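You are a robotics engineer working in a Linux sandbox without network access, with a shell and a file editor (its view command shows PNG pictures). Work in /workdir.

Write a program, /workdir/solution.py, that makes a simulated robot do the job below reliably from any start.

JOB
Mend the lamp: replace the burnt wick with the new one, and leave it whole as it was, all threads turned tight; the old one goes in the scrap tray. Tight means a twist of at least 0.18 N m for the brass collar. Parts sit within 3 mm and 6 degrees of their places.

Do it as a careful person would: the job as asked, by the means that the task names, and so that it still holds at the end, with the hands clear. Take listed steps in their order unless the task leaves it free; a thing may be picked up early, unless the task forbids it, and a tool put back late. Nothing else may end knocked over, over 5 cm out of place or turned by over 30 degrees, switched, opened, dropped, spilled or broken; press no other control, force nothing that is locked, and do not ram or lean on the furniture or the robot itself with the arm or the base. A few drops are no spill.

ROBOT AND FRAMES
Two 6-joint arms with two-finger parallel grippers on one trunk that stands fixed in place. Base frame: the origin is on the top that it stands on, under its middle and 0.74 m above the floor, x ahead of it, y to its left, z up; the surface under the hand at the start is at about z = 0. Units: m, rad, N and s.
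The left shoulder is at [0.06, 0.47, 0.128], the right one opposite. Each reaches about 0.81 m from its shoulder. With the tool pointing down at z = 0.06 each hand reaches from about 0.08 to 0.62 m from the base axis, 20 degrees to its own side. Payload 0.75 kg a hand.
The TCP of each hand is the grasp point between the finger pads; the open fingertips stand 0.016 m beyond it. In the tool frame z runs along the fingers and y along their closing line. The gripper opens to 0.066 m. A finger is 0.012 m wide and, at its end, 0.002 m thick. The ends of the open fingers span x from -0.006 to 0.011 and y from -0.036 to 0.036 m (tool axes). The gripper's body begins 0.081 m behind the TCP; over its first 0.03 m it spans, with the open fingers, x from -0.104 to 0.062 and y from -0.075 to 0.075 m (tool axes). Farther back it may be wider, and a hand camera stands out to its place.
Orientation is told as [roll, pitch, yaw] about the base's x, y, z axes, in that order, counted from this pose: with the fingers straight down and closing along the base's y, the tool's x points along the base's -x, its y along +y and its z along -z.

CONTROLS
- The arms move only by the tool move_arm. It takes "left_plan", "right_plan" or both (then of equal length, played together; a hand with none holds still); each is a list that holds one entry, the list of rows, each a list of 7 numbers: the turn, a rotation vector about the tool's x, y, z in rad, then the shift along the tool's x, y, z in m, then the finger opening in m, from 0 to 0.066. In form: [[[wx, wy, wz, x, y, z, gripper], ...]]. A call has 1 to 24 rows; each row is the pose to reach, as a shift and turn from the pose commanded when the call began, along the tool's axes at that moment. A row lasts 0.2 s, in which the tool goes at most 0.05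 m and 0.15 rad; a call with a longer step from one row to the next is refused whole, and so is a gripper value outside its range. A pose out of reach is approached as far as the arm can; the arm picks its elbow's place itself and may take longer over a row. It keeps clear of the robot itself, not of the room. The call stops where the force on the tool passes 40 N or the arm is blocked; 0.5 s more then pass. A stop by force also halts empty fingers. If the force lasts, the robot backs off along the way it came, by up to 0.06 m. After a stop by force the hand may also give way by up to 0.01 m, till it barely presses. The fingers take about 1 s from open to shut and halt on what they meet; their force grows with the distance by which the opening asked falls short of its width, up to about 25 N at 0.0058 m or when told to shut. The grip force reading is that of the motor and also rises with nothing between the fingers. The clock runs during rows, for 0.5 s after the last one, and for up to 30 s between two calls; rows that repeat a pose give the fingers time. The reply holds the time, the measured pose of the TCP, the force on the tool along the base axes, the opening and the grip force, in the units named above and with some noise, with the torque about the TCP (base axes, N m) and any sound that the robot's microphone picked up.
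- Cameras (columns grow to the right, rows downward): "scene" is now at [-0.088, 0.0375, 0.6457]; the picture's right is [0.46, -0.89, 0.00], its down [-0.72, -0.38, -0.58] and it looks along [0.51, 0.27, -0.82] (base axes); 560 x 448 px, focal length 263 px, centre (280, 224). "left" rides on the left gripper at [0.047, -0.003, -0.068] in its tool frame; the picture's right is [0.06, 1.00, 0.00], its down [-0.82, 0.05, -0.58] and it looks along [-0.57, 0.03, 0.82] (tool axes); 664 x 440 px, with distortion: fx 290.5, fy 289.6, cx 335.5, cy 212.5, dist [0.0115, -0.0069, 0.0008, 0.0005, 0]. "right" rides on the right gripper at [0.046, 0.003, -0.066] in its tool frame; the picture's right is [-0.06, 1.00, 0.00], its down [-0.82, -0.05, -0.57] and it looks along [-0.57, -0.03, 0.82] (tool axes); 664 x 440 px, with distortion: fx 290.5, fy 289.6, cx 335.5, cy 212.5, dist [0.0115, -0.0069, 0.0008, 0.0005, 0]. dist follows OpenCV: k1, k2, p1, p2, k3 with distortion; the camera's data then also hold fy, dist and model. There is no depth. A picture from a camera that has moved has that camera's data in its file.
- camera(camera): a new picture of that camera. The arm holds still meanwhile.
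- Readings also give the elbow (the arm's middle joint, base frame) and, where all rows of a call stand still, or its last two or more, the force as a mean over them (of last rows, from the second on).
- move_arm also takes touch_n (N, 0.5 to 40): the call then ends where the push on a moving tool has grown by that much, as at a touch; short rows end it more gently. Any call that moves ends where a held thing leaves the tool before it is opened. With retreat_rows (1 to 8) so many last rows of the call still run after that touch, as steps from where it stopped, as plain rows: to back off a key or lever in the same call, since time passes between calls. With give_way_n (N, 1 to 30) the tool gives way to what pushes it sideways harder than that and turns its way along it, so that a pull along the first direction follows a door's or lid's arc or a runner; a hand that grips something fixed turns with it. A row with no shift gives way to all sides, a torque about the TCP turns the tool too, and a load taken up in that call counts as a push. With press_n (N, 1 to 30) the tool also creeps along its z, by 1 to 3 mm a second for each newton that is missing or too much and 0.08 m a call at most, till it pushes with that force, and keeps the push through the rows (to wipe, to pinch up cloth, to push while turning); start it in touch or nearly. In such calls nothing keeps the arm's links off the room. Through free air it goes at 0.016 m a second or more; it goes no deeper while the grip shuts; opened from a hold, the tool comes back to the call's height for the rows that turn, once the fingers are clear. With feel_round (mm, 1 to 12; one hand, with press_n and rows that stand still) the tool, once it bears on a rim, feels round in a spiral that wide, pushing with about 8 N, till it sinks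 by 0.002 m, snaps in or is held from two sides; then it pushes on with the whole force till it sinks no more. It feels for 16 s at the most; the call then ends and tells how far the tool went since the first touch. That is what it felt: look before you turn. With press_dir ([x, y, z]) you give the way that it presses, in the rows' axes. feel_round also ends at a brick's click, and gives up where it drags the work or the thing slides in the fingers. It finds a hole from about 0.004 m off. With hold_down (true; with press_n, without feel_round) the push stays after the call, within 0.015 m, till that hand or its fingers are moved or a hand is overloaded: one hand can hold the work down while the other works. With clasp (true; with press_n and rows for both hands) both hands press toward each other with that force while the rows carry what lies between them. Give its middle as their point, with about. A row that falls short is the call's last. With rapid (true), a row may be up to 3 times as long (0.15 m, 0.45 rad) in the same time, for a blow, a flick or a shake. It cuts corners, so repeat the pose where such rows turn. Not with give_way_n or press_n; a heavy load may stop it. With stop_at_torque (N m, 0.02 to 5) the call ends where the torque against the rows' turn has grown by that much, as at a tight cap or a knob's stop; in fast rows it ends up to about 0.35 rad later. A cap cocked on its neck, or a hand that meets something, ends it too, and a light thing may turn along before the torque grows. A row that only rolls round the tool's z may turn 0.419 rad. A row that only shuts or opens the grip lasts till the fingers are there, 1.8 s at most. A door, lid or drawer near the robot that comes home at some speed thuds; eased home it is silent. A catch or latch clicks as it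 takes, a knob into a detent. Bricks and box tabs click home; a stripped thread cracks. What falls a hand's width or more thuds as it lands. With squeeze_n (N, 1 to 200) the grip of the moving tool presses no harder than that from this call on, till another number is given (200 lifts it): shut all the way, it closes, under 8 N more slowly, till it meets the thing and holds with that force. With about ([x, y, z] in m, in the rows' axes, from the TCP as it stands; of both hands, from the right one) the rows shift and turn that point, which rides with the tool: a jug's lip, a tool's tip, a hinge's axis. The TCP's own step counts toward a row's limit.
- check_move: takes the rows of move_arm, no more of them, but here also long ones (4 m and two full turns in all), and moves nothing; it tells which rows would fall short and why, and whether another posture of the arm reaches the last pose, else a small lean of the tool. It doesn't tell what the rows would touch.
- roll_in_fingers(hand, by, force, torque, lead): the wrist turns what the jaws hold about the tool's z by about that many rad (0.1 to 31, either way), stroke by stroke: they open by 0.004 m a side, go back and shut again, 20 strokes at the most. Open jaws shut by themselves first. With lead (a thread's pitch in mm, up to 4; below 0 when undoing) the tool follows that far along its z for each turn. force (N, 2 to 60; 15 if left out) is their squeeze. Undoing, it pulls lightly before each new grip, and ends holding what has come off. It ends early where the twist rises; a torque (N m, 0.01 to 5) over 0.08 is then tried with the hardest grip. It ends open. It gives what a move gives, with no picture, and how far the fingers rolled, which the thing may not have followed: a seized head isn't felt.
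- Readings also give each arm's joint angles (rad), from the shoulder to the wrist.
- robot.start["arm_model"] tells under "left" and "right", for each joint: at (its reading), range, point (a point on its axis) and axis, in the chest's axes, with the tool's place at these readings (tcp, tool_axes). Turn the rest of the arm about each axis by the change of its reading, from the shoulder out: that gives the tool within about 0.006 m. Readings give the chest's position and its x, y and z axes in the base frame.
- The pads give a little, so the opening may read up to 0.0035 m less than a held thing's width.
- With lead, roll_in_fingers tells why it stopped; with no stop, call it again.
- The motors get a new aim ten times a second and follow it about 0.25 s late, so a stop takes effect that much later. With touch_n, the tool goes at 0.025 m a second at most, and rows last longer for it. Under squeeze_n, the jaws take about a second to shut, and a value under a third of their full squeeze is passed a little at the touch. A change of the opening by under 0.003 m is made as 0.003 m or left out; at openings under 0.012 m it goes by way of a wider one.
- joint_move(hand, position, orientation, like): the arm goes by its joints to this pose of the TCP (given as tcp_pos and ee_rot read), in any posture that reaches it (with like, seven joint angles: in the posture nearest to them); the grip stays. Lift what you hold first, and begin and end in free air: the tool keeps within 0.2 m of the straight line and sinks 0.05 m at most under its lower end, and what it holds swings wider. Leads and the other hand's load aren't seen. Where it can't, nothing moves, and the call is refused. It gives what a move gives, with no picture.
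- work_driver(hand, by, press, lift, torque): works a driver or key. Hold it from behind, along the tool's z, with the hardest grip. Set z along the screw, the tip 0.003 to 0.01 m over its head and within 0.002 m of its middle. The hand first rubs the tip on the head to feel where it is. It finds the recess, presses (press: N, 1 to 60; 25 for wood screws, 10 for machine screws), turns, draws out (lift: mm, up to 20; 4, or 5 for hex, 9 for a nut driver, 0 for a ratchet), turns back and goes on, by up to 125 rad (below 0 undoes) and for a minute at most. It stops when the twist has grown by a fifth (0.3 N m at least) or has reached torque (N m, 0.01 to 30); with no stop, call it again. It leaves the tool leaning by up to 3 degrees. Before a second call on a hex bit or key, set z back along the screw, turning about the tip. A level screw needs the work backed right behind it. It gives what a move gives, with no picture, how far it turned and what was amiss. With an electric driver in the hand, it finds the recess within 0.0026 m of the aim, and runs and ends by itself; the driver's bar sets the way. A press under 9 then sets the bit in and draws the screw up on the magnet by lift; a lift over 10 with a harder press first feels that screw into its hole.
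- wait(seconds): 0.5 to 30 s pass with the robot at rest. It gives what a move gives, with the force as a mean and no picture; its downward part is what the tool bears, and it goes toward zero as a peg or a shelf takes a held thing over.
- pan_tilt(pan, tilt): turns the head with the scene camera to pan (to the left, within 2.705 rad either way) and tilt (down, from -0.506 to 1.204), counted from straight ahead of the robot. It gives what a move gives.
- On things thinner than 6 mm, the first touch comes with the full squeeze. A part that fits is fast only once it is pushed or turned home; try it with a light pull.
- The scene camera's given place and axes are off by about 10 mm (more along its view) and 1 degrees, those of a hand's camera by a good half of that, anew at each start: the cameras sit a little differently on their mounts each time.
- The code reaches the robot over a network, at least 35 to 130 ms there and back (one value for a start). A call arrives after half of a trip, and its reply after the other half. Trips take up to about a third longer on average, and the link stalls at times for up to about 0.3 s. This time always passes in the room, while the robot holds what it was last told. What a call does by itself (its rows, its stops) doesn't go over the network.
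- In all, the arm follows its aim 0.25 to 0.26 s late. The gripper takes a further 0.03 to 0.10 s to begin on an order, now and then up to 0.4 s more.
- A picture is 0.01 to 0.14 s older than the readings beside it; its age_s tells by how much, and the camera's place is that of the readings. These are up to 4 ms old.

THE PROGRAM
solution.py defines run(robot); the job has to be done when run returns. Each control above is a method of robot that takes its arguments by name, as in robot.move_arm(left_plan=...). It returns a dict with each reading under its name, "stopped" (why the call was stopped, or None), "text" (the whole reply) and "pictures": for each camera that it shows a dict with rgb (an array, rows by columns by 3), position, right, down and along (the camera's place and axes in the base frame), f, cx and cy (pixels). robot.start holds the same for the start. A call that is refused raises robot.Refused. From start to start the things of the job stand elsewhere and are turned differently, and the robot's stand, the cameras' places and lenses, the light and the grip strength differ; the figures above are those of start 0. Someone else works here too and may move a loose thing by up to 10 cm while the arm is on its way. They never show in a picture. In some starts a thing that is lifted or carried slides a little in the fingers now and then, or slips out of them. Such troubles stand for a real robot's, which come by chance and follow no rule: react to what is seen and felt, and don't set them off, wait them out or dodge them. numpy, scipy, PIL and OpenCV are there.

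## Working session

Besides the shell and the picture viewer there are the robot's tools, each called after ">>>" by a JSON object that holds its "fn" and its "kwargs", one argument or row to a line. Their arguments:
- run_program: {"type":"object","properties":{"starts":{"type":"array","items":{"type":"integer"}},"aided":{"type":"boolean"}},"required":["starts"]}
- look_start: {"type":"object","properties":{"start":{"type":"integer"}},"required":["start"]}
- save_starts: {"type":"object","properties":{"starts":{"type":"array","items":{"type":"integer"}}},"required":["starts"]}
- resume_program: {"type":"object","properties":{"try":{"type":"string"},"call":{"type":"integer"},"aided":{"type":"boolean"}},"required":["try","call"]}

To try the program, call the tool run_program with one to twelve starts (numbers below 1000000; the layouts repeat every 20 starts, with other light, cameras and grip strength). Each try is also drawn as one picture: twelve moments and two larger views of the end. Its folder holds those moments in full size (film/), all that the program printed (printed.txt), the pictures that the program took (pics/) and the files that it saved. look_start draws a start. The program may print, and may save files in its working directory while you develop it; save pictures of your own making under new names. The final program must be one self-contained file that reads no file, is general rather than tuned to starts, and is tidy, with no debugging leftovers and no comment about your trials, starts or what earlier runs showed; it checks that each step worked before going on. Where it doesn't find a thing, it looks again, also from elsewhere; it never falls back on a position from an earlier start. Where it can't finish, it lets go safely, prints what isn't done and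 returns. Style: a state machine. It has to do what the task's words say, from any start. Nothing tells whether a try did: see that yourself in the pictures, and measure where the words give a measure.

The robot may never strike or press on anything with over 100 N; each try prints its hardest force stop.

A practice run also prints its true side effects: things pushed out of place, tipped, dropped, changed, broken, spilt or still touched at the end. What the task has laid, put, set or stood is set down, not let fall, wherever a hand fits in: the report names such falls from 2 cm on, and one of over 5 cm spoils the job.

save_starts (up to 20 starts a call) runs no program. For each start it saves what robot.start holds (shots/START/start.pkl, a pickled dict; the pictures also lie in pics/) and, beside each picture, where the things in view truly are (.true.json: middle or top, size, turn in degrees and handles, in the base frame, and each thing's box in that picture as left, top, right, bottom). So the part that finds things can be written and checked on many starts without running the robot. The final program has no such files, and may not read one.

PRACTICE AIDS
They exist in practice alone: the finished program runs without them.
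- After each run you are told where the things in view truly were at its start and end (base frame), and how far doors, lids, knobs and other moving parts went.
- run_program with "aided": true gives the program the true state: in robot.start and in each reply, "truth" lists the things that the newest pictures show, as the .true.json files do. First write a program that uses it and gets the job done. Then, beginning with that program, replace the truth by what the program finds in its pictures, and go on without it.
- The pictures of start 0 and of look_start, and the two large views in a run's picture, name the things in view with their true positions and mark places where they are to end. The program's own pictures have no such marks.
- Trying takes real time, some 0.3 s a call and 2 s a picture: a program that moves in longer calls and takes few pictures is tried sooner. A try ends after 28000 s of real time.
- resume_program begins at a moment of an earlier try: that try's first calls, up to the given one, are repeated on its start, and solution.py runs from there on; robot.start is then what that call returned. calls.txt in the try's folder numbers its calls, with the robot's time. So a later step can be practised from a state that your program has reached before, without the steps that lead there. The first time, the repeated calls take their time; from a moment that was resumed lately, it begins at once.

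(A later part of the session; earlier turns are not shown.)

View /tmp/m.png

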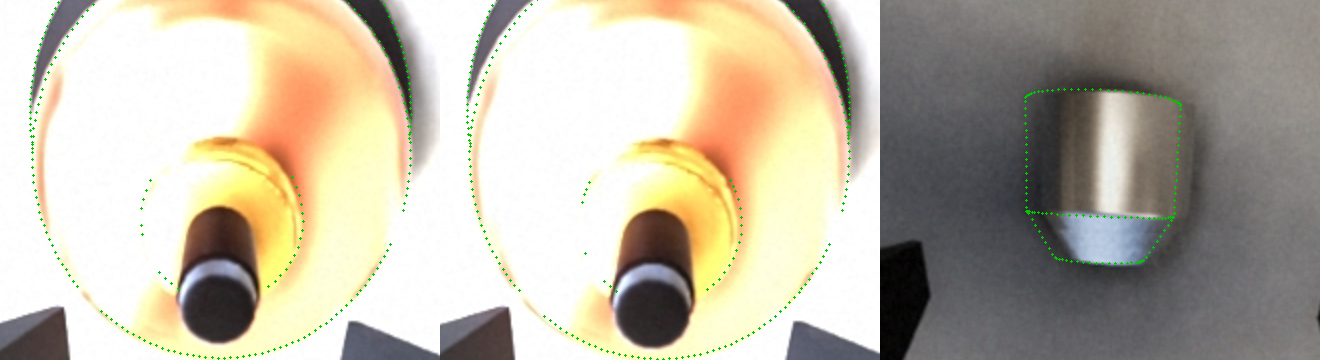

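```bash
cd /workdir && ls && wc -l src/*.py && cat src/e_job.py
```

```text
cand_035.py
cand_037.py
dev
good_028.py
pics
runs
shots
solution.py
src
src_old1
src_old2
src_old3
src_old4
src_old5
start0
  477 src/a_vision.py
   54 src/b_shapes.py
   56 src/c_kin.py
  247 src/d_hand.py
  937 src/e_job.py
 1771 total
from d_hand import *


# --------------------------------------------------------------------- job

class Part:
    """A part of the lamp. Its foot is at seat when it is fitted, and begins to go in at entry.
    Where it is width wide, it is held from above at hold over its foot, or from the side at
    flank. Fallen, it lies at one of the tilts; let go within slack of upright, it stands."""

    def __init__(self, name, shape, seat, entry, hold, flank, width, opening, squeeze, tilts, slack):
        self.name, self.shape, self.seat, self.entry = name, shape, seat, entry
        self.hold, self.flank, self.width, self.opening, self.squeeze = hold, flank, width, opening, squeeze
        self.tilts, self.slack = np.radians(tilts), np.radians(slack)
        self.model, self.fallen = Stack((shape, 0)), Stack((shape.all_round(), 0))
        self.pale = shape in (CONE, CHIMNEY)
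        self.across = 0.0 if shape is COLLAR else 0.0025  # where along the tool's x its axis lies

    def fills(self, gap):
        return -0.007 < gap - self.width < 0.004

    def bottom(self, pose):
        return pose(self.shape.hull)[:, 2].min()

    def middle(self, pose):
        return pose(UP * self.shape.height / 2)

    def rests(self, fineness=1.0):
        """The poses in which it can rest on the table, with its middle over the origin."""
        count = int(fineness * (12 + 200 * self.shape.height))
        poses = [Pose(turn(UP * yaw) @ turn([0, tilt, 0])) for tilt in (0, *self.tilts)
                 for yaw in np.linspace(0, 2 * np.pi, count if 0 < tilt < 3 else 1, endpoint=False)]
        return [pose.shifted(-self.middle(pose) * FLAT - UP * self.bottom(pose)) for pose in poses]


BURNT = Part("burnt wick", OLD_WICK, 0.072, 0.100, 0.052, 0.049, 0.015, 0.040, 200, [74, 106], 0)
FRESH = Part("new wick", NEW_WICK, 0.072, 0.100, 0.052, 0.049, 0.015, 0.040, 200, [74, 106], 0)
RING = Part("brass collar", COLLAR, 0.091, 0.127, 0.020, 0.021, 0.056, OPEN, 200, [71, 94, 180], 25)
CAP = Part("flame cone", CONE, 0.107, 0.130, 0.032, 0.014, 0.035, 0.050, 200, [90, 122, 180], 20)
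GLASS = Part("glass chimney", CHIMNEY, 0.107, 0.122, 0.110, 0.112, 0.037, OPEN, 18, [97], 0)
WHOLE = [FRESH, RING, CAP, GLASS]

PITCH = 0.002
THREAD = 0.006      # how far the collar rises until it is free
SEATED = 0.0022     # under this rise it may be at the thread's foot
STROKE = 2.6        # the wrist turns between this and its opposite
TIGHT = 0.3         # the twist to be read, well over the 0.18 N m asked
SLIDE = 0.028       # how far a part may slide down in the fingers
SLANT = 0.3         # a part held more aslant than this has to be stood up and taken anew
LEAN = 0.6          # how far the hand can lean next to the table
EDGE = 0.385        # beyond this the table is left to the leaflet
SIDE = 0.57         # how far the hands go to either side, little more than the arms' bases stand
TRAY_FLOOR = 0.004
SPINS = np.linspace(-2.4, 2.4, 13)
TABLE = np.array([0.25, 0.05, 0.0])
RESTS = {"left": np.array([0.24, 0.46, 0.28]), "right": np.array([0.28, -0.44, 0.28])}
FLAT = np.array([1.0, 1.0, 0.0])


def gripper_points(gap):
    """Points that fill the gripper, its camera and the wrist, in the tool's axes."""
    boxes = [np.mgrid[-0.104:0.07:13j, -0.075:0.075:11j, -0.11:-0.08:2j],
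             np.mgrid[0.03:0.068:3j, -0.025:0.025:3j, -0.08:-0.055:2j],
             np.mgrid[-0.05:0.05:4j, -0.05:0.05:4j, -0.23:-0.14:3j]]
    blades = [np.linspace(a, b, 4) for block in finger_blocks(gap) for a, b in zip(block, block[3:])]
    return np.vstack([box.reshape(3, -1).T for box in boxes] + blades)


def outline(hand):
    """Points that fill the gripper and what it holds, in the tool's axes."""
    points = gripper_points(max(hand.gap, hand.opening))
    return np.r_[points, hand.held(hand.part.shape.hull)] if hand.part else points


def standing(pose, height):
    """An upright pose that shares with the given one its point at that height."""
    return Pose(p=pose(UP * height) - UP * height)


def erect(pose):
    return pose.axis[2] > 0.95


def apart(a, b):
    return np.linalg.norm((a - b)[:2])


def best_fit(fits):
    return max(fits, key=lambda fit: fit.merit)


class Mender:
    """The job as a state machine: each state is a method that gives the next one."""

    def __init__(self, robot):
        self.robot = robot
        self.left, self.right = self.hands = Hand(robot, "left"), Hand(robot, "right")
        self.lamp = self.tray = self.scene = None
        self.view = self.home = None             # the arm's angles and the lamp as seen: lately and before turning
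        self.fitted = [BURNT, RING, CAP, GLASS]  # the parts in the lamp, from the bottom up
        self.rise = 0.0                          # how far the top one sits over its seat
        self.loose = {}                          # the poses of the parts on the table or in the tray
        self.released = {}                       # the arm's angles and the part as held, where each was let go
        self.last = {}                           # where each missing part was last known to be
        self.unsure = None                       # a missing part that may yet sit on the lamp, unseen
        self.tight = self.askew = self.regrip = False
        self.troubles, self.lost = [], set()
        self.steps = self.refits = 0

    # ---- what stands where

    def seat(self, part):
        return part.seat + self.rise * (part in self.fitted[-1:])

    def top(self):
        return max([BASE.height] + [self.seat(part) + part.shape.height for part in self.fitted])

    def missing(self):
        known = [*self.fitted, *self.loose, self.left.part, self.right.part]
        return [part for part in [BURNT] + WHOLE if part not in known]

    def scrapped(self):
        return BURNT in self.loose and apart(BURNT.middle(self.loose[BURNT]), self.tray) < 0.035

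    def wanted(self):
        """The part that is to be taken from the table next."""
        for part, pose in self.loose.items():
            if not (self.scrapped() if part is BURNT else erect(pose)):
                return part
        return None if BURNT in self.fitted or self.fitted == WHOLE else WHOLE[len(self.fitted)]

    def obstacles(self, but=None):
        """Upright cylinders: place, radius and height."""
        things = [(np.zeros(3), 0.06, 0.05), (self.tray, 0.09, 0.025)]
        things += [(self.lamp, 0.066, 0.015), (self.lamp, 0.051, 0.1)]
        mounted = self.fitted + [part for part in self.missing() if part is self.unsure]
        things += [(self.lamp, part.shape.radius, self.seat(part) + part.shape.height) for part in mounted]
        for part, pose in self.loose.items():
            if part is not but:
                top = pose(part.shape.hull)[:, 2].max()
                things += [(pose(UP * z), part.shape.radius, top) for z in np.linspace(0, part.shape.height, 4)]
        return [thing for thing in things if thing[0] is not None]

    def clearance(self, points, but=None, edge=EDGE):
        """How near the points come to the things, the robot, the walls or the leaflet's side of the table."""
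        x, y, z = points.T
        least = np.min([edge + 0.5 * z - x, SIDE + 0.15 - np.abs(y), np.hypot(x, y) - 0.03])
        bases = [(hand.chain.shoulder, 0.07, 0.3) for hand in self.hands]
        for place, radius, top in self.obstacles(but) + bases:
            least = min(least, np.maximum(np.hypot(*(points - place).T[:2]) - radius, points[:, 2] - top).min())
        return least

    def floor(self, pose, points, margin):
        """The least height of the TCP at which the points pass over all within margin of them."""
        points = pose(points) - UP * pose.p[2]
        height = max([0.034] + [part.shape.height for part in self.missing()]) - points[:, 2].min()
        for place, radius, top in self.obstacles():
            near = np.hypot(*(points - place).T[:2]) < radius + margin
            height = max(height, top - points[near, 2].min(initial=1))
        return height + 0.015

    def route(self, hand, goal):
        """Poses from over the hand to over the goal, round the mast and the arm's base and
        above all that stands between. The wrist leans only low down."""
        here, points = hand.pose, outline(hand)
        first, last = hand.spin_of(here), hand.spin_of(goal)
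        ends = [turn_of(hand.upright(pose.p, spin).R.T @ pose.R) for pose, spin in ((here, first), (goal, last))]
        count = int(max(apart(here.p, goal.p) / 0.028, (abs(last - first) + 0.3) / 0.11)) + 2
        shares, leans = np.linspace(0, 1, count), np.linspace(*ends, count)
        if max(np.linalg.norm(ends, axis=1)) > 0.15 and (abs(last - first) > 0.3 or count > 5):
            shares = np.r_[np.zeros(4), shares, np.ones(4)]
            leans = np.r_[np.linspace(ends[0], 0, 4), np.zeros((count, 3)), np.linspace(0, ends[1], 4)]
        places = here.p + np.outer(shares, goal.p - here.p)
        for centre, berth in ((np.zeros(3), 0.18), (hand.chain.shoulder, 0.2)):
            berth = min(berth, apart(here.p, centre), apart(goal.p, centre))
            for place in places:
                place += unit((place - centre) * FLAT) * max(berth - apart(place, centre), 0)
        way = [hand.upright(place, first + share * (last - first)) @ Pose(turn(lean))
               for place, share, lean in zip(places, shares, leans)]
        cruise = max(self.floor(pose, points, 0.04) for pose in way) + SLIDE * bool(hand.part)
        wishes = [min(max(cruise * (np.linalg.norm(lean) < 0.15), pose.p[2]), hand.ceiling(pose.p))
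                  for pose, lean in zip(way, leans)]
        return [pose.shifted(UP * (max(self.floor(pose, points, 0.025), wish) - pose.p[2]))
                for pose, wish in zip(way, wishes)]

    def grasp_pose(self, hand, part, pose, spin, lean=0.0):
        """Where the tool takes a part: straight from above, or else by its flank."""
        if erect(pose) and not lean:
            return hand.upright(pose(UP * part.hold), spin) @ Pose(p=[-part.across, 0, 0])
        tool = hand.upright(pose(UP * part.flank), spin)
        if abs(pose.axis[2]) < 0.95:
            square = np.cross(UP, pose.axis)
            tool = tool.turned(swing(tool.R[:, 1], square * np.sign(square @ tool.R[:, 1])), tool.p)
        tool = tool @ Pose(turn([0, lean, 0])) @ Pose(p=[-0.002, 0, -0.007])
        short = part.bottom(pose) + 0.003 - tool(finger_blocks(OPEN)[0])[:, 2].min()
        return tool @ Pose(p=-UP * max(short, 0) / np.cos(lean))

    def best_grasp(self, hand, part, pose):
        """The spin and lean that leave most room round a part on the table. Over a standing part the
        hand leans only to miss a tall neighbour. A fallen one is best taken from the side of its top,
        so that it can be stood up."""
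        choices, points = [], gripper_points(part.opening)
        edge = max(EDGE, pose(part.shape.hull)[:, 0].max())
        leans = [0, -0.35, 0.35, 0.5] if erect(pose) else np.linspace(-0.4, LEAN, 6)
        for spin, lean in product(np.linspace(-2.8, 2.8, 15), leans):
            tool = self.grasp_pose(hand, part, pose, spin, lean)
            room = self.clearance(tool(np.r_[points, points - UP * 0.06]), part, edge)
            merit = min(room, 0.025) + 2 * min(room - 0.01, 0) - 0.004 * abs(spin)
            if erect(pose):
                merit -= 0.025 * bool(lean) + 0.02 * abs(lean)
            else:
                x, _, z = pose.axis @ tool.R
                merit -= 0.1 * abs(lean if part is BURNT else np.arctan2(abs(x), -z) - LEAN) + 0.02 * (x > 0)
            if tool(points)[:, 2].min() > part.bottom(pose) + 0.002:
                choices.append((merit, hand.spin_of(tool), lean))
        for _, spin, lean in sorted(choices, reverse=True):
            if erect(pose) and not lean or hand.reaches(pose(UP * part.flank), spin, lean, 0.06):
                return spin, lean
        raise Trouble(f"the {part.name} lies out of reach")

    def placing(self, hand, place, spin=0.0, tilt=0.0):
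        """The tool's pose that rests the held part at a place, at that tilt from upright."""
        R = hand.upright(place, spin).R
        R = swing(R @ hand.held.axis, UP) @ R @ turn([0, -tilt * np.sign(hand.held.axis[0]), 0])
        rest = Pose(R) @ hand.held
        return Pose(R, place - hand.part.middle(rest) * FLAT - UP * hand.part.bottom(rest))

    def best_placing(self, hand, places):
        """Place, spin and tilt at which to set the held part down: upright if the hand
        can lean that far, else lying where it can be taken better, else as it hangs."""
        part, slant, points = hand.part, hand.slant, gripper_points(hand.part.opening)
        side, body = np.sign(hand.held.axis[0]), points[points[:, 2] < 0]
        tilts = [] if part is BURNT else [0, part.slack / 2, part.slack, *part.tilts[:2]]
        for tilt in dict.fromkeys([0] if slant < SLANT else tilts + [slant]):
            choices, bound = [], slant < SLANT or tilt == slant
            for (rank, place), spin in product(enumerate(places[:1] if slant < SLANT else places), SPINS):
                tool = self.placing(hand, place, spin, tilt)
                visits = [(tool, (slant - tilt) * side, 0.0)]
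                if tilt > 1 and not bound:
                    retake = self.grasp_pose(hand, part, tool @ hand.held, spin + np.pi * (side > 0), LEAN)
                    visits.append((retake, LEAN, 0.06))
                room = min(self.clearance(pose(points), part) for pose, _, _ in visits)
                if bound or room > 0.012 and tool(body)[:, 2].min() > 0.004 and tool(points)[:, 2].min() > -0.002:
                    cost = 0.004 * abs(spin) + 0.0001 * rank + 0.2 * max(hand.radius(place) - 0.42, 0)
                    choices.append((min(room, 0.025) - cost, rank, spin, visits))
            for _, rank, spin, visits in sorted(choices, key=lambda choice: -choice[0]):
                if bound or all(hand.reaches(pose.p, hand.spin_of(pose), *rest) for pose, *rest in visits):
                    return places[rank], spin, tilt

    def within_reach(self, hand, place):
        """Whether a hand works well there, with its forearm clear of the head's mast."""
        arm, mast = (place - hand.chain.shoulder)[:2], -hand.chain.shoulder[:2]
        share = np.clip(mast @ arm / (arm @ arm), 0, 1)
        return 0.17 < np.linalg.norm(arm) < 0.54 and np.linalg.norm(mast - share * arm) > 0.12

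    def vantage(self, hand, place, height=0.27):
        """A pose from which the hand's camera looks down on a place. It is drawn
        back from the mast, the leaflet, the walls and what is too tall to reach over."""
        x, y, _ = place - hand.chain.shoulder
        bearing = np.clip(np.arctan2(y * hand.outward, x), -2.0, 0.55)
< truncated lines 283-613 >
... tilt <= part.slack + 0.1 else pose
        self.let_go(hand)
        self.see_loose(hand, part)

    def draw_out(self, part):
        hand = self.left
        self.fitted.remove(part)
        self.rise, self.askew = 0.0, False
        clear = self.lamp[2] + self.top() + 0.015
        hand.move(hand.pose.shifted(UP * (clear - (hand.pose @ hand.held).p[2])), step=0.008)

    def line_up(self, height, spin, nudge):
        """Bring the held part's foot onto the lamp's axis, but for nudge, at that height."""
        hand = self.left
        for _ in range(4):
            self.see_lamp(self.see_load(hand))
            if self.regrip:
                raise Trouble(f"the {hand.part.name} does not sit well in the fingers")
            foot = (hand.pose @ hand.held).p
            if apart(foot, self.lamp + nudge) < 0.0012:
                break
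            level = max(height, foot[2] - self.lamp[2] - 0.004)
            hand.settle(self.placing(hand, self.lamp + nudge + UP * level, spin), 0.0008)
        hand.move(self.placing(hand, self.lamp + nudge + UP * height, spin), step=0.005)

    def wind_up(self, spin):
        """Roll the open fingers round the collar to the start of a stroke, centre them and grip."""
        hand = self.left
        hand.roll(spin)
        for _ in range(3):
            goal = self.grasp_pose(hand, RING, standing(self.examine(RING), RING.hold), spin)
            miss = twist(hand.pose, goal)
            if np.linalg.norm(miss[:2]) < 0.0012 and abs(miss[2]) < 0.0025:
                break
            if np.linalg.norm(miss[:3]) > 0.012:
                raise Trouble("the lamp has moved")
            hand.settle(goal, 0.0008)
        hand.shut(RING)

    def twist_felt(self):
        """The twist that the left hand gives in the tightening sense, as a mean at rest."""
        self.left.send([self.left.command] * 3)
        return self.left.torque[2]

    def loosen(self):
        """Turn the gripped collar a little, pressing the lamp down until it stays behind."""
        hand = self.left
        for depth in (0.002, 0.005, 0.008):
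            hand.press(depth)
            hand.roll(hand.spin + 0.15, 0.04)
            if self.twist_felt() > -0.2:
                hand.relax()
                return
        raise Trouble("the lamp turns with its collar")

    def run_down(self, spin, step):
        """Turn the gripped collar down its thread. Tells whether it still runs freely."""
        return self.left.roll(spin, step, stop_at_torque=0.18) and self.left.torque[2] < 0.14

    def pull_up(self):
        """Turn the seated collar in small steps, pressing the lamp down, until it takes the twist."""
        hand = self.left
        hand.press(0.003)
        for _ in range(20):
            hand.send([hand.command @ Pose(turn(UP * 0.015))])
            if self.twist_felt() > TIGHT:
                return True
        return False

    def back_off(self, hand):
        """Release what is gripped but not carried, and rise clear of all things."""
        if hand.part is None and hand.opening == 0 and hand.gap > 0.006:
            hand.open(min(hand.gap + 0.02, OPEN))
        rise = self.floor(hand.pose, outline(hand), 0.025) - hand.pose.p[2]
        if rise > 0:
            hand.move(hand.pose.shifted(UP * rise), step=0.01)
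        if hand.part is None:
            hand.opening = OPEN

    # ---- states

    def decide(self):
        part, self.steps = self.left.part, self.steps + 1
        if self.steps > 80:
            return self.give_up
        if self.lamp is None or self.tray is None:
            return self.survey
        if self.right.part:
            return self.pass_on
        if part is BURNT:
            return self.scrap
        if part:
            ready = part is self.wanted() and not self.regrip and self.left.slant < SLANT
            return self.fit if ready else self.park
        if self.missing():
            return self.seek
        if self.askew or BURNT in self.fitted and not self.wanted():
            return self.unscrew if self.fitted[-1] is RING else self.lift_off
        if self.fitted == WHOLE[:2] and not self.tight:
            return self.tighten
        return self.pick_up if self.wanted() else self.finish

    def survey(self):
        """Find the lamp, the tray and the new wick from the head."""
        for hand in self.hands[::-1]:
            if abs(hand.pose.p[1]) < 0.28:
                hand.move(hand.upright([*RESTS[hand.side][:2], hand.pose.p[2]]))
        model = Stack((BASE, 0), *[(COLLAR, RING.seat)] * (RING in self.fitted))
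        for picture in self.overviews():
            if self.lamp is None:
                fits = search(picture, picture.pose, model, [Pose()], TABLE, 0.33)
                if fits and fits[0].merit > 0.46:
                    self.lamp, self.scene = (picture.pose @ fits[0].pose).p * FLAT, picture
            if self.tray is None:
                self.tray = find_red(picture, picture.pose, TABLE + [0, 0.2, 0], 0.4)
            if self.lamp is not None and self.tray is not None:
                break
        else:
            raise Trouble("the lamp or the scrap tray is not in sight")
        if FRESH in self.missing():
            specks, choices = find_specks(self.scene, self.scene.pose, TABLE, 0.45), []
            for fit in search(self.scene, self.scene.pose, FRESH.model, [Pose()], TABLE, 0.33):
                place = (self.scene.pose @ fit.pose).p * FLAT
                if fit.merit > 0.5 and apart(place, self.lamp) > 0.07 and self.on_table(place):
                    choices.append((fit.merit + 0.15 * any(apart(place, speck) < 0.012 for speck in specks), *place))
            if choices:
                self.loose[FRESH] = Pose(p=max(choices)[1:])
        return self.decide

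    def seek(self):
        """Find a missing part: in the lamp if it was lost there, else on the table."""
        part = self.missing()[0]
        level = 0 if part is BURNT else WHOLE.index(part)
        if part in self.last and level == len(self.fitted) and apart(self.last[part], self.lamp) < 0.1:
            self.stand_aside(self.right)
            self.fitted.append(part)
            self.travel(self.left, self.left.upright(self.lamp + UP * (self.top() + 0.035)))
            try:
                self.check_seat(part)
                return self.decide
            except Trouble:
                self.unsure = self.fitted.pop()
        checked, best = [], (None, 0.0)
        for lead in self.leads(part):
            for pose, _ in self.recognise(part, lead, 0.27, 0.2):
                place = part.middle(pose)
                if best[1] < 0.5 and all(apart(place, other) > 0.03 for other in checked):
                    checked.append(place)
                    best = max(best, self.confirm(part, pose), key=lambda found: found[1])
            if best[1] >= 0.5:
                break
        pose = best[0]
        if pose is None:
            raise Trouble(f"the {part.name} is nowhere to be seen", part, self.lamp)
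        self.loose[part] = standing(pose, part.hold) if angle(pose.axis, UP) < 0.1 else pose
        self.unsure = None
        return self.decide

    def lift_off(self):
        part = self.fitted[-1]
        self.stand_aside(self.right)
        self.grasp(self.left, part)
        self.draw_out(part)
        return self.decide

    def unscrew(self):
        hand = self.left
        self.stand_aside(self.right)
        self.reach_for(hand, RING)
        self.home = self.home or self.view
        for stroke in range(7):
            self.wind_up(-STROKE)
            if self.rise < SEATED:
                self.loosen()
            if stroke or self.rise < THREAD - 0.0008:
                hand.roll(STROKE, 0.25)
                self.examine(RING)
            if self.rise > THREAD - 0.0008:
                start, rise = hand.pose, self.rise
                hand.move(start.shifted(UP * 0.004), step=0.002, free=False)
                pose = self.examine(RING)
                if self.rise > max(rise, THREAD) + 0.0015:
                    self.take_hold(hand, RING, pose)
                    self.draw_out(RING)
                    hand.roll(0.0, 0.25)
                    return self.decide
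                hand.move(start, free=False)
            hand.open()
        raise Trouble("the collar does not come off")

    def park(self):
        self.set_down(self.left, self.free_places(self.left.part, [self.left]))
        return self.decide

    def scrap(self):
        hand = self.left
        for aside, height in ((0.0, 0.27), (0.05, 0.34), (-0.04, 0.22)):
            self.travel(hand, self.vantage(hand, self.tray + [0, aside, 0], height))
            tray = find_red(self.see_load(hand), hand.camera, self.tray, 0.22)
            if tray is not None:
                self.tray = tray
                self.set_down(hand, [tray + UP * TRAY_FLOOR])
                return self.decide
        raise Trouble("the scrap tray is not where it was", "tray")

    def pick_up(self):
        part = self.wanted()
        hand = self.hand_for(self.loose[part](UP * part.flank))
        try:
            self.grasp(hand, part)
        except Trouble as trouble:
            raise Trouble(str(trouble), part, part.middle(self.loose[part])) from trouble
        del self.loose[part]
        hand.move(hand.pose.shifted(UP * 0.025), step=0.008)
        return self.decide

    def pass_on(self):
        self.set_down(self.right, self.free_places(self.right.part, self.hands))
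        self.stand_aside(self.right)
        return self.decide

    def fit(self):
        hand, part = self.left, self.left.part
        spin, seat = STROKE * (part is RING), part.seat + THREAD * (part is RING)
        room = hand.ceiling(self.lamp) - hand.held.p[2] - self.top()
        self.travel(hand, self.placing(hand, self.lamp + UP * (self.top() + np.clip(room, 0.016, 0.008 + SLIDE)), spin))
        self.line_up(self.top() + 0.006, spin, np.zeros(3))
        for nudge in 0.0015 * np.array([[0, 0, 0], [0, 0, 0], [1, 0, 0], [-1, 0, 0], [0, 1, 0], [0, -1, 0]]):
            self.line_up(part.entry + 0.004, spin, nudge)
            above = self.lower(hand, self.placing(hand, self.lamp + nudge + UP * seat, spin), 0.008)
            if above < 0.0025:
                break
            hand.move(hand.pose.shifted(UP * max(part.entry + 0.008 - seat - above, 0.005)), step=0.005)
        else:
            self.regrip = True
            raise Trouble(f"the {part.name} does not go in")
        self.fitted.append(part)
        self.rise = seat - part.seat
        if part is RING:
            self.tight = False
            hand.relax()
            hand.open()
        else:
            self.let_go(hand)
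            self.check_seat(part)
        return self.decide

    def tighten(self):
        hand = self.left
        if np.linalg.norm(hand.pose.p - self.lamp - UP * (self.seat(RING) + RING.hold)) > 0.008:
            self.stand_aside(self.right)
            self.reach_for(hand, RING)
        for _ in range(8):
            self.wind_up(STROKE)
            hand.press(0.0025)
            slack = 2 * np.pi * (self.rise - 0.0008) / PITCH
            running = slack < 0.5 or self.run_down(max(hand.spin - slack, -STROKE), 0.25)
            while running and hand.spin > 0.1 - STROKE:
                running = self.run_down(-STROKE, 0.05)
            firm = not running and self.pull_up()
            hand.open()
            if firm:
                self.examine(RING)
                self.tight = self.rise < SEATED
            if self.tight:
                return self.put_back
        self.askew = True
        raise Trouble("the collar does not come tight")

    def put_back(self):
        """Slide the lamp, by its collar, back from where the turning has dragged it."""
        hand = self.left
        hand.roll(0.0)
        for _ in range(3):
            self.examine(RING)
            drift = (self.lamp_in(self.home or self.view) - self.lamp) * FLAT
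            if not 0.0015 < np.linalg.norm(drift) < 0.03:
                break
            self.wind_up(0.0)
            hand.settle(hand.pose.shifted(drift), step=0.003)
            hand.relax()
            hand.open()
        hand.move(hand.pose.shifted(UP * 0.05), step=0.01)
        return self.decide

    def finish(self):
        self.stand_aside(self.right)
        self.travel(self.left, self.vantage(self.left, self.tray))
        self.see_loose(self.left, BURNT)
        if not self.scrapped():
            return self.decide
        print("The lamp is whole again with its new wick, and the burnt one is in the scrap tray.")
        return None

    def recover(self, trouble):
        """The state that follows a trouble."""
        self.troubles.append(str(trouble))
        thing = getattr(trouble, "thing", None)
        self.last[thing] = getattr(trouble, "place", None)
        self.loose.pop(thing, None)
        self.released = {key: view for key, view in self.released.items() if thing not in key}
        self.lost.add(thing)
        hopeless = self.troubles.count(str(trouble)) > 4 or len(self.troubles) > 20
        return self.give_up if hopeless else self.retreat

    def retreat(self):
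        """Rise clear, then forget what has to be found anew."""
        for hand in self.hands:
            self.back_off(hand)
        if self.fitted and self.fitted[-1] in self.lost:
            self.unsure, self.rise, self.askew = self.fitted.pop(), 0.0, False
        if self.lost & {"lamp", "tray"}:
            for hand in self.hands:
                self.stand_aside(hand)
            self.lamp = None if "lamp" in self.lost else self.lamp
            self.tray = None if "tray" in self.lost else self.tray
        self.lost.clear()
        return self.decide

    def give_up(self):
        def put_away(hand):
            if hand.part and self.lamp is not None:
                self.set_down(hand, self.free_places(hand.part, [hand]))

        for hand, step in product(self.hands, (self.back_off, put_away, put_away, Hand.open, self.stand_aside)):
            try:
                step(hand)
            except (Trouble, self.robot.Refused, ValueError) as trouble:
                print("Trouble:", trouble)
        mounted = self.fitted if BURNT not in self.fitted else []
        undone = {"the burnt wick is not in the scrap tray": self.tray is None or not self.scrapped(),
                  **{f"the {part.name} has not been fitted": part not in mounted for part in WHOLE},
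                  "the collar has not been tightened": not self.tight,
                  "the top part sits askew": self.askew}
        print("Not done:", "; ".join(what for what, holds in undone.items() if holds) or "the last check")
        return None


def run(robot):
    job = Mender(robot)
    state = job.survey
    while state:
        try:
            state = state()
        except (Trouble, robot.Refused, ValueError) as trouble:
            print("Trouble:", trouble)
            state = job.recover(trouble)
```

```bash
cd /workdir && sed -n 278,620p src/e_job.py
```

```text
    def free_places(self, part, hands):
        """Bare places near the lamp with room for the part and for the hands round it, the best
        first. A leaning hand takes more room, so for that they are spread farther."""
        places, colour, shown = plan_view(self.scene, self.scene.pose, TABLE + [0, 0.1, 0], 0.5, 0.0)
        hue = np.linalg.norm(colour[..., 1:] - np.median(colour[shown], 0)[1:], axis=2)
        taken = places[shown & (cv2.blur(hue, (3, 3)) > 14)]
        taken = taken[np.linalg.norm(taken - self.lamp, axis=1) > 0.12]
        grid = np.arange(0.12, 0.33, 0.02), self.lamp[1] + np.arange(-0.14, 0.26, 0.02)
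        if any(hand.part and hand.slant > SLANT for hand in hands):
            grid = np.arange(0.0, 0.37, 0.03), np.arange(-0.09, 0.62, 0.03)
        choices, points = [], gripper_points(part.opening)
        for x, y in product(*grid):
            spot = Pose(p=[x, y, 0])
            if not all(self.within_reach(hand, spot.p) for hand in hands):
                continue
            room = [self.clearance(self.grasp_pose(hand, part, spot, 0)(points), part) for hand in hands]
            room.append(self.clearance(spot(part.shape.hull), part) - 0.015)
            room.append(np.linalg.norm(taken - spot.p, axis=1).min(initial=1) - part.shape.radius)
            if part is GLASS:
                room += [apart(pose.p, spot.p) - 0.12 - 0.05 * (other is FRESH) for other, pose in self.loose.items()]
            cost = 0.05 * apart(spot.p, self.lamp) + 0.3 * max(0.27 - self.left.radius(spot.p), 0)
            choices.append((min(*room, 0.03) - cost + 0.02 * y * (len(hands) == 1), min(room), spot.p))
        choices.sort(key=lambda choice: -choice[0])
        if not choices:
            raise Trouble(f"there is no room for the {part.name}")
        return [place for _, room, place in choices if room >= min(choices[0][1], 0.005)]

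    # ---- looking

    def overviews(self):
        """Pictures from the head: as it stands, then turned to either side."""
        for aim in (None, (0.0, 1.0), (0.9, 0.9), (-0.6, 1.0), (0.45, 0.95)):
            if aim:
                self.robot.pan_tilt(pan=aim[0], tilt=aim[1])
            yield Picture(self.robot.camera(camera="scene")["pictures"]["scene"])

    def cover_known(self, picture, camera):
        """Leave the lamp and the known parts out of a picture."""
        picture.cover(camera.inv(BASE.hull + self.lamp))
        for part in self.fitted:
            picture.cover(camera.inv(part.shape.hull + self.lamp + UP * part.seat))
        for part, pose in self.loose.items():
            picture.cover(camera.inv(pose(part.shape.hull)))

    def leads(self, part):
        """Places at which to look for a missing part: where it was, where the head seems to see it, then all over."""
        last = self.last.pop(part, None)
        if last is not None:
            yield last
        for hand in self.hands:
            self.stand_aside(hand)
        specks = []
        for _, picture in zip(range(3), self.overviews()):
            self.cover_known(picture, picture.pose)
            for place in find_specks(picture, picture.pose, TABLE, 0.6):
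                if self.on_table(place) and all(apart(place, other) > 0.05 for other in specks):
                    specks.append(place)
        yield from sorted(specks, key=lambda place: apart(place, self.lamp if last is None else last))[:10]
        for hand in self.hands:
            for radius, bearing in ((0.33, 0.2), (0.33, -0.4), (0.33, -1.1), (0.2, -1.7), (0.2, -0.8), (0.2, 0.2),
                                    (0.46, -0.7), (0.46, -1.15), (0.33, -1.7)):
                yield hand.around(radius, bearing)

    def recognise(self, part, place, height, radius):
        """Look down on a place for a part that may rest in any way. Gives its likeliest poses and their merits."""
        hand = self.hand_for(place)
        try:
            self.travel(hand, self.vantage(hand, place, height))
        except OutOfReach:
            return []
        picture, camera = hand.look(), hand.camera
        self.cover_known(picture, camera)

        def likely(fits):
            return sorted((fit for fit in fits if self.may_be(part, fit, picture, camera)), key=lambda f: -f.evidence)

        fits, places = likely(search(picture, camera, part.fallen, part.rests(), place * FLAT, radius, 24)), []
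        for middle in [part.middle(camera @ fit.pose) * FLAT for fit in fits]:
            if len(places) < 2 and all(apart(middle, other) > 0.03 for other in places):
                places.append(middle)
        rests = [rest.shifted(UP * z) for rest in part.rests(1.7) for z in (-0.008, 0, 0.008)]
        fits = likely(fits + [fit for at in places for fit in search(picture, camera, part.fallen, rests, at, 0, 16)])
        fits = likely(locate(picture, part.fallen, fit.pose, 0.005, [0.05, 0.03, 0.03]) for fit in fits[:4])
        return [(camera @ fit.pose, fit.merit) for fit in fits if fit.merit > 0.38]

    def may_be(self, part, fit, picture, camera):
        """Whether a fit is well in view, lies on the table and, for steel or glass, has no colour of its own."""
        pose, shown = camera @ fit.pose, picture.shows(picture.pixels(fit.pose(part.shape.hull)))
        if shown.mean() < (0.33 if fit.count > 120 else 0.55) or not self.on_table(part.middle(pose)):
            return False
        inner = (pose(part.shape.hull[shown]) + part.middle(pose)) / 2
        return not part.pale or apart(part.middle(pose), self.tray) < 0.09 or tint(picture, camera, inner) < 11

    def confirm(self, part, pose):
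        """Look more closely at what seems to be a part. Gives its pose and merit if two views agree."""
        for height in (0.12, 0.19):
            before = pose
            for pose, merit in self.recognise(part, part.middle(before), height, 0.035)[:1]:
                if apart(part.middle(pose), part.middle(before)) < 0.018 and angle(pose.axis, before.axis) < 0.3:
                    return pose, merit
            if pose is before:
                break
        return None, 0.0

    def spot(self, hand, picture, model, guess):
        """Find an upright thing on the table: where it was, else round about."""
        doubt = 1 if hand.sightings else 2.5
        fit = locate(picture, model, hand.camera.inv @ guess, doubt * np.array([0.012, 0.012, 0.005]), doubt * 0.025)
        if fit.merit < 0.55:
            others = search(picture, hand.camera, model, [Pose()], guess.p, 0.13)[:2]
            fit = best_fit([fit] + [locate(picture, model, near.pose, doubt * 0.005, doubt * 0.025) for near in others])
        found = hand.camera @ fit.pose
        if fit.merit < 0.45 or abs(found.p[2]) > 0.012 * doubt or angle(found.axis, UP) > 0.08 * doubt:
            return None
        if np.linalg.norm(found.p - guess.p) > 0.008:
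            hand.era += 1
        return fit.pose

    def lamp_in(self, view):
        return standing(self.left.recall(*view), 0.08).p

    def see_lamp(self, picture):
        hand = self.left
        screens = [(part.shape, self.seat(part)) for part in self.fitted]
        seen = self.spot(hand, picture, Stack((BASE, 0), screens=screens), Pose(p=self.lamp))
        if seen is None:
            raise Trouble("the lamp is not where it was", "lamp")
        hand.calibrate("lamp", seen, 0.006)
        self.view = hand.angles, seen
        self.lamp = self.lamp_in(self.view)

    def examine(self, part):
        """The pose of the top part in the lamp: in its seat, else perched above it."""
        hand, seat = self.left, self.seat(part)
        picture = hand.look()
        self.see_lamp(picture)
        if picture.blind_to(part.shape):
            return Pose(p=self.lamp + UP * seat)
        screens = [(BASE, -seat)] + [(other.shape, other.seat - seat) for other in self.fitted[:-1]]
        model, guess = Stack((part.shape, 0), screens=screens), hand.camera.inv @ Pose(p=self.lamp + UP * seat)
        fit = locate(picture, model, guess, 0.003, 0.03)
        if fit.merit < 0.5:
            perched = best_fit(locate(picture, model, guess @ Pose(p=UP * z), 0.005, 0.1) for z in (0, 0.012, 0.024))
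            fit = perched if perched.merit > max(fit.merit + 0.05, 0.5) else fit
        if fit.merit < 0.39:
            raise Trouble(f"the {part.name} is not seen in the lamp", part, self.lamp)
        pose = hand.camera @ fit.pose
        self.rise = pose.p[2] - self.lamp[2] - part.seat
        return pose

    def check_seat(self, part):
        """Note whether the top part is out of its place. A wick has play in the neck until the collar is on."""
        pose = self.examine(part)
        lax = (3 if part in (BURNT, FRESH) else 1) + 0.25 * self.refits
        height = self.rise - THREAD * (part is RING)
        offset = apart(part.middle(pose), self.lamp)
        self.askew = max(offset / 0.0026, height / 0.002, angle(pose.axis, UP) / 0.075) > lax
        self.refits += self.askew

    def see_loose(self, hand, part):
        picture, guess = hand.look(), self.loose[part]
        if picture.blind_to(part.shape) and (hand.side, part) in self.released:
            self.loose[part] = standing(hand.recall(*self.released[hand.side, part]), part.hold)
            return self.loose[part]
        if guess.axis[2] < 1:
            fit = locate(picture, part.fallen, hand.camera.inv @ guess, 0.008, [0.08, 0.04, 0.04])
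            if fit.merit < 0.4:
                raise Trouble(f"the {part.name} does not lie where it did", part, part.middle(guess))
            self.loose[part] = hand.camera @ fit.pose
            return self.loose[part]
        seen = self.spot(hand, picture, part.model, guess)
        if seen is None:
            raise Trouble(f"the {part.name} does not stand where it did", part, guess.p)
        ground = TRAY_FLOOR * (apart(guess.p, self.tray) < 0.06)
        hand.calibrate(part.name, seen @ Pose(p=-UP * ground), 0.015)
        self.loose[part] = standing(hand.camera @ seen, part.hold)
        return self.loose[part]

    def see_load(self, hand):
        """Measure how the part sits in the fingers. Gives the picture with the part left out."""
        picture, part = hand.look(), hand.part
        if not picture.blind_to(part.shape):
            self.measure_grip(hand, picture)
        picture.cover(hand.load(part.shape.hull))
        picture.slot = None
        return picture

    def measure_grip(self, hand, picture):
        part = hand.part
        model, pivot = (part.model, UP * part.hold) if hand.slant < SLANT else (part.fallen, UP * part.flank)
        kept = refine(picture, model, hand.grip, hand.grip, pivot, 0.0006, 0.006, (2, 1.5, 1, 1))
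        drops = np.outer([0] if kept.support > 0.6 else [0, 0.011, 0.022, 0.033], hand.camera.R.T @ -UP)
        slid = best_fit(locate(picture, model, hand.grip.shifted(drop), [0.003, 0.0008, 0.004], [0.01, 0.07, 0.01])
                        for drop in drops)
        if slid.support > max(kept.support + 0.08, 0.45):
            hand.grip = hand.load = slid.pose
        elif kept.support > 0.35:
            hand.load = kept.pose
        else:
            self.regrip = True

    # ---- handling

    def travel(self, hand, goal):
        """Go up, across and down to a pose. A load is looked at before it goes across."""
        whole = twist(hand.pose, goal)
        if np.linalg.norm(whole[:2]) > 0.015 or np.linalg.norm(whole[3:]) > 0.5:
            way = self.route(hand, goal)
            for _ in range(3):
                if way[0].p[2] > hand.pose.p[2] + 0.003:
                    hand.move(way[0], step=0.02)
                if hand.part:
                    self.see_load(hand)
                    way = self.route(hand, goal)
                if way[0].p[2] < hand.pose.p[2] + 0.008:
                    break
            hand.move(*way[1:], step=0.04)
        if np.linalg.norm(twist(hand.pose, goal)) > 0.004:
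            hand.move(goal, step=0.02)

    def stand_aside(self, hand):
        if np.linalg.norm(hand.pose.p - RESTS[hand.side]) > 0.08:
            self.travel(hand, hand.upright(RESTS[hand.side]))

    def hand_for(self, place):
        """The hand that works at a place. The other one makes way."""
        nearer = self.left.radius(place) < self.right.radius(place)
        hand, other = self.hands if nearer or self.within_reach(self.left, place) else self.hands[::-1]
        self.stand_aside(other)
        return hand

    def reach_for(self, hand, part):
        """Bring the open fingers round a part, looking again at each step."""
        def sight():
            return self.see_loose(hand, part) if part in self.loose else standing(self.examine(part), part.hold)

        def goal(back=0.0):
            return self.grasp_pose(hand, part, pose, *approach) @ Pose(p=-UP * back)

        def aimed():
            return np.linalg.norm(hand.pose.inv(goal().p)[:2]) < 0.004

        pose = self.loose[part] if part in self.loose else Pose(p=self.lamp + UP * self.seat(part))
        over = part.shape.height - part.hold + 0.03 + 0.02 * (part is RING and part in self.fitted)
        over = over if erect(pose) else 0.06
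        for back in (over + 0.02 * (part is not GLASS), over, over, over, over):
            approach = self.best_grasp(hand, part, pose) if part in self.loose else (0.0, 0.0)
            hand.opening = OPEN
            self.travel(hand, goal(back))
            pose = sight()
            if aimed():
                hand.opening = part.opening
                hand.settle(goal(over - 0.008), 0.002)
                pose = sight()
                if aimed():
                    break
        else:
            raise Trouble(f"the hand does not come to rest over the {part.name}")
        hand.move(goal(over - 0.012), goal(), step=0.008)
        for _ in range(3):
            pose = sight()
            miss = hand.pose.inv(goal().p)
            if np.linalg.norm(miss[:2]) < 0.0015 and abs(miss[2]) < 0.002:
                break
            if np.linalg.norm(miss) > 0.008:
                raise Trouble(f"the {part.name} is not between the fingers")
            hand.settle(goal())
        return pose

    def take_hold(self, hand, part, pose):
        """Note a part as held. The fingers have centred it and squared it with their faces."""
        seen, point = hand.pose.inv @ pose, UP * (part.hold if erect(pose) else part.flank)
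        R = turn([0, np.arctan2(seen.axis[0], seen.axis[2]), 0])
        hand.grip = hand.load = hand.mount @ Pose(R, seen(point) * [1, 0, 1] - R @ point)
        hand.part, self.regrip = part, False

    def grasp(self, hand, part):
        pose = self.reach_for(hand, part)
        hand.shut(part)
        self.take_hold(hand, part, pose)

    def lower(self, hand, goal, beyond):
        """Go down toward the goal and that far beyond, in short steps, until the load
        bears. Gives how far above the goal that was."""
        height = hand.pose.p[2] - goal.p[2]
        while height > -beyond:
            height -= 0.0015 if height < 0.004 or hand.bearing > 2 else 0.003
            hand.move(goal.shifted(UP * height), step=0.005, free=False)
            above = hand.pose.p[2] - goal.p[2]
            if hand.bearing > 3.5 and above - height > 0.0005 or above - height > 0.005:
                return above
        raise Trouble(f"nothing bears the {hand.part.name}")

    def let_go(self, hand):
        """Ease off, open the fingers and rise clear of the part."""
        part, pose = hand.part, hand.pose
        top = (pose @ hand.held)(part.shape.hull)[:, 2].max()
        hand.relax()
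        hand.open(part.opening)
        hand.move(pose.shifted(UP * (top + 0.035 - pose.p[2])), step=0.01)
        hand.opening = OPEN

    def set_down(self, hand, places):
        """Rest the held part at one of the places, and see that it stands."""
        part = hand.part
        place, spin, tilt = self.best_placing(hand, places)
        self.travel(hand, self.placing(hand, place + UP * 0.04, spin, tilt))
        self.see_load(hand)
        if not self.regrip:
            hand.move(self.placing(hand, place + UP * (0.009 if hand.slant < SLANT else 0.018), spin, tilt), step=0.008)
        self.lower(hand, self.placing(hand, place, spin, tilt), 0.025)
        pose, self.released[hand.side, part] = hand.pose @ hand.held, (hand.angles, hand.load)
        self.loose[part] = standing(pose, part.hold) if tilt <= part.slack + 0.1 else pose
        self.let_go(hand)
        self.see_loose(hand, part)

    def draw_out(self, part):
        hand = self.left
        self.fitted.remove(part)
        self.rise, self.askew = 0.0, False
        clear = self.lamp[2] + self.top() + 0.015
        hand.move(hand.pose.shifted(UP * (clear - (hand.pose @ hand.held).p[2])), step=0.008)

    def line_up(self, height, spin, nudge):
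        """Bring the held part's foot onto the lamp's axis, but for nudge, at that height."""
        hand = self.left
        for _ in range(4):
            self.see_lamp(self.see_load(hand))
            if self.regrip:
                raise Trouble(f"the {hand.part.name} does not sit well in the fingers")
            foot = (hand.pose @ hand.held).p
            if apart(foot, self.lamp + nudge) < 0.0012:
                break
            level = max(height, foot[2] - self.lamp[2] - 0.004)
            hand.settle(self.placing(hand, self.lamp + nudge + UP * level, spin), 0.0008)
        hand.move(self.placing(hand, self.lamp + nudge + UP * height, spin), step=0.005)

    def wind_up(self, spin):
        """Roll the open fingers round the collar to the start of a stroke, centre them and grip."""
        hand = self.left
        hand.roll(spin)
        for _ in range(3):
```

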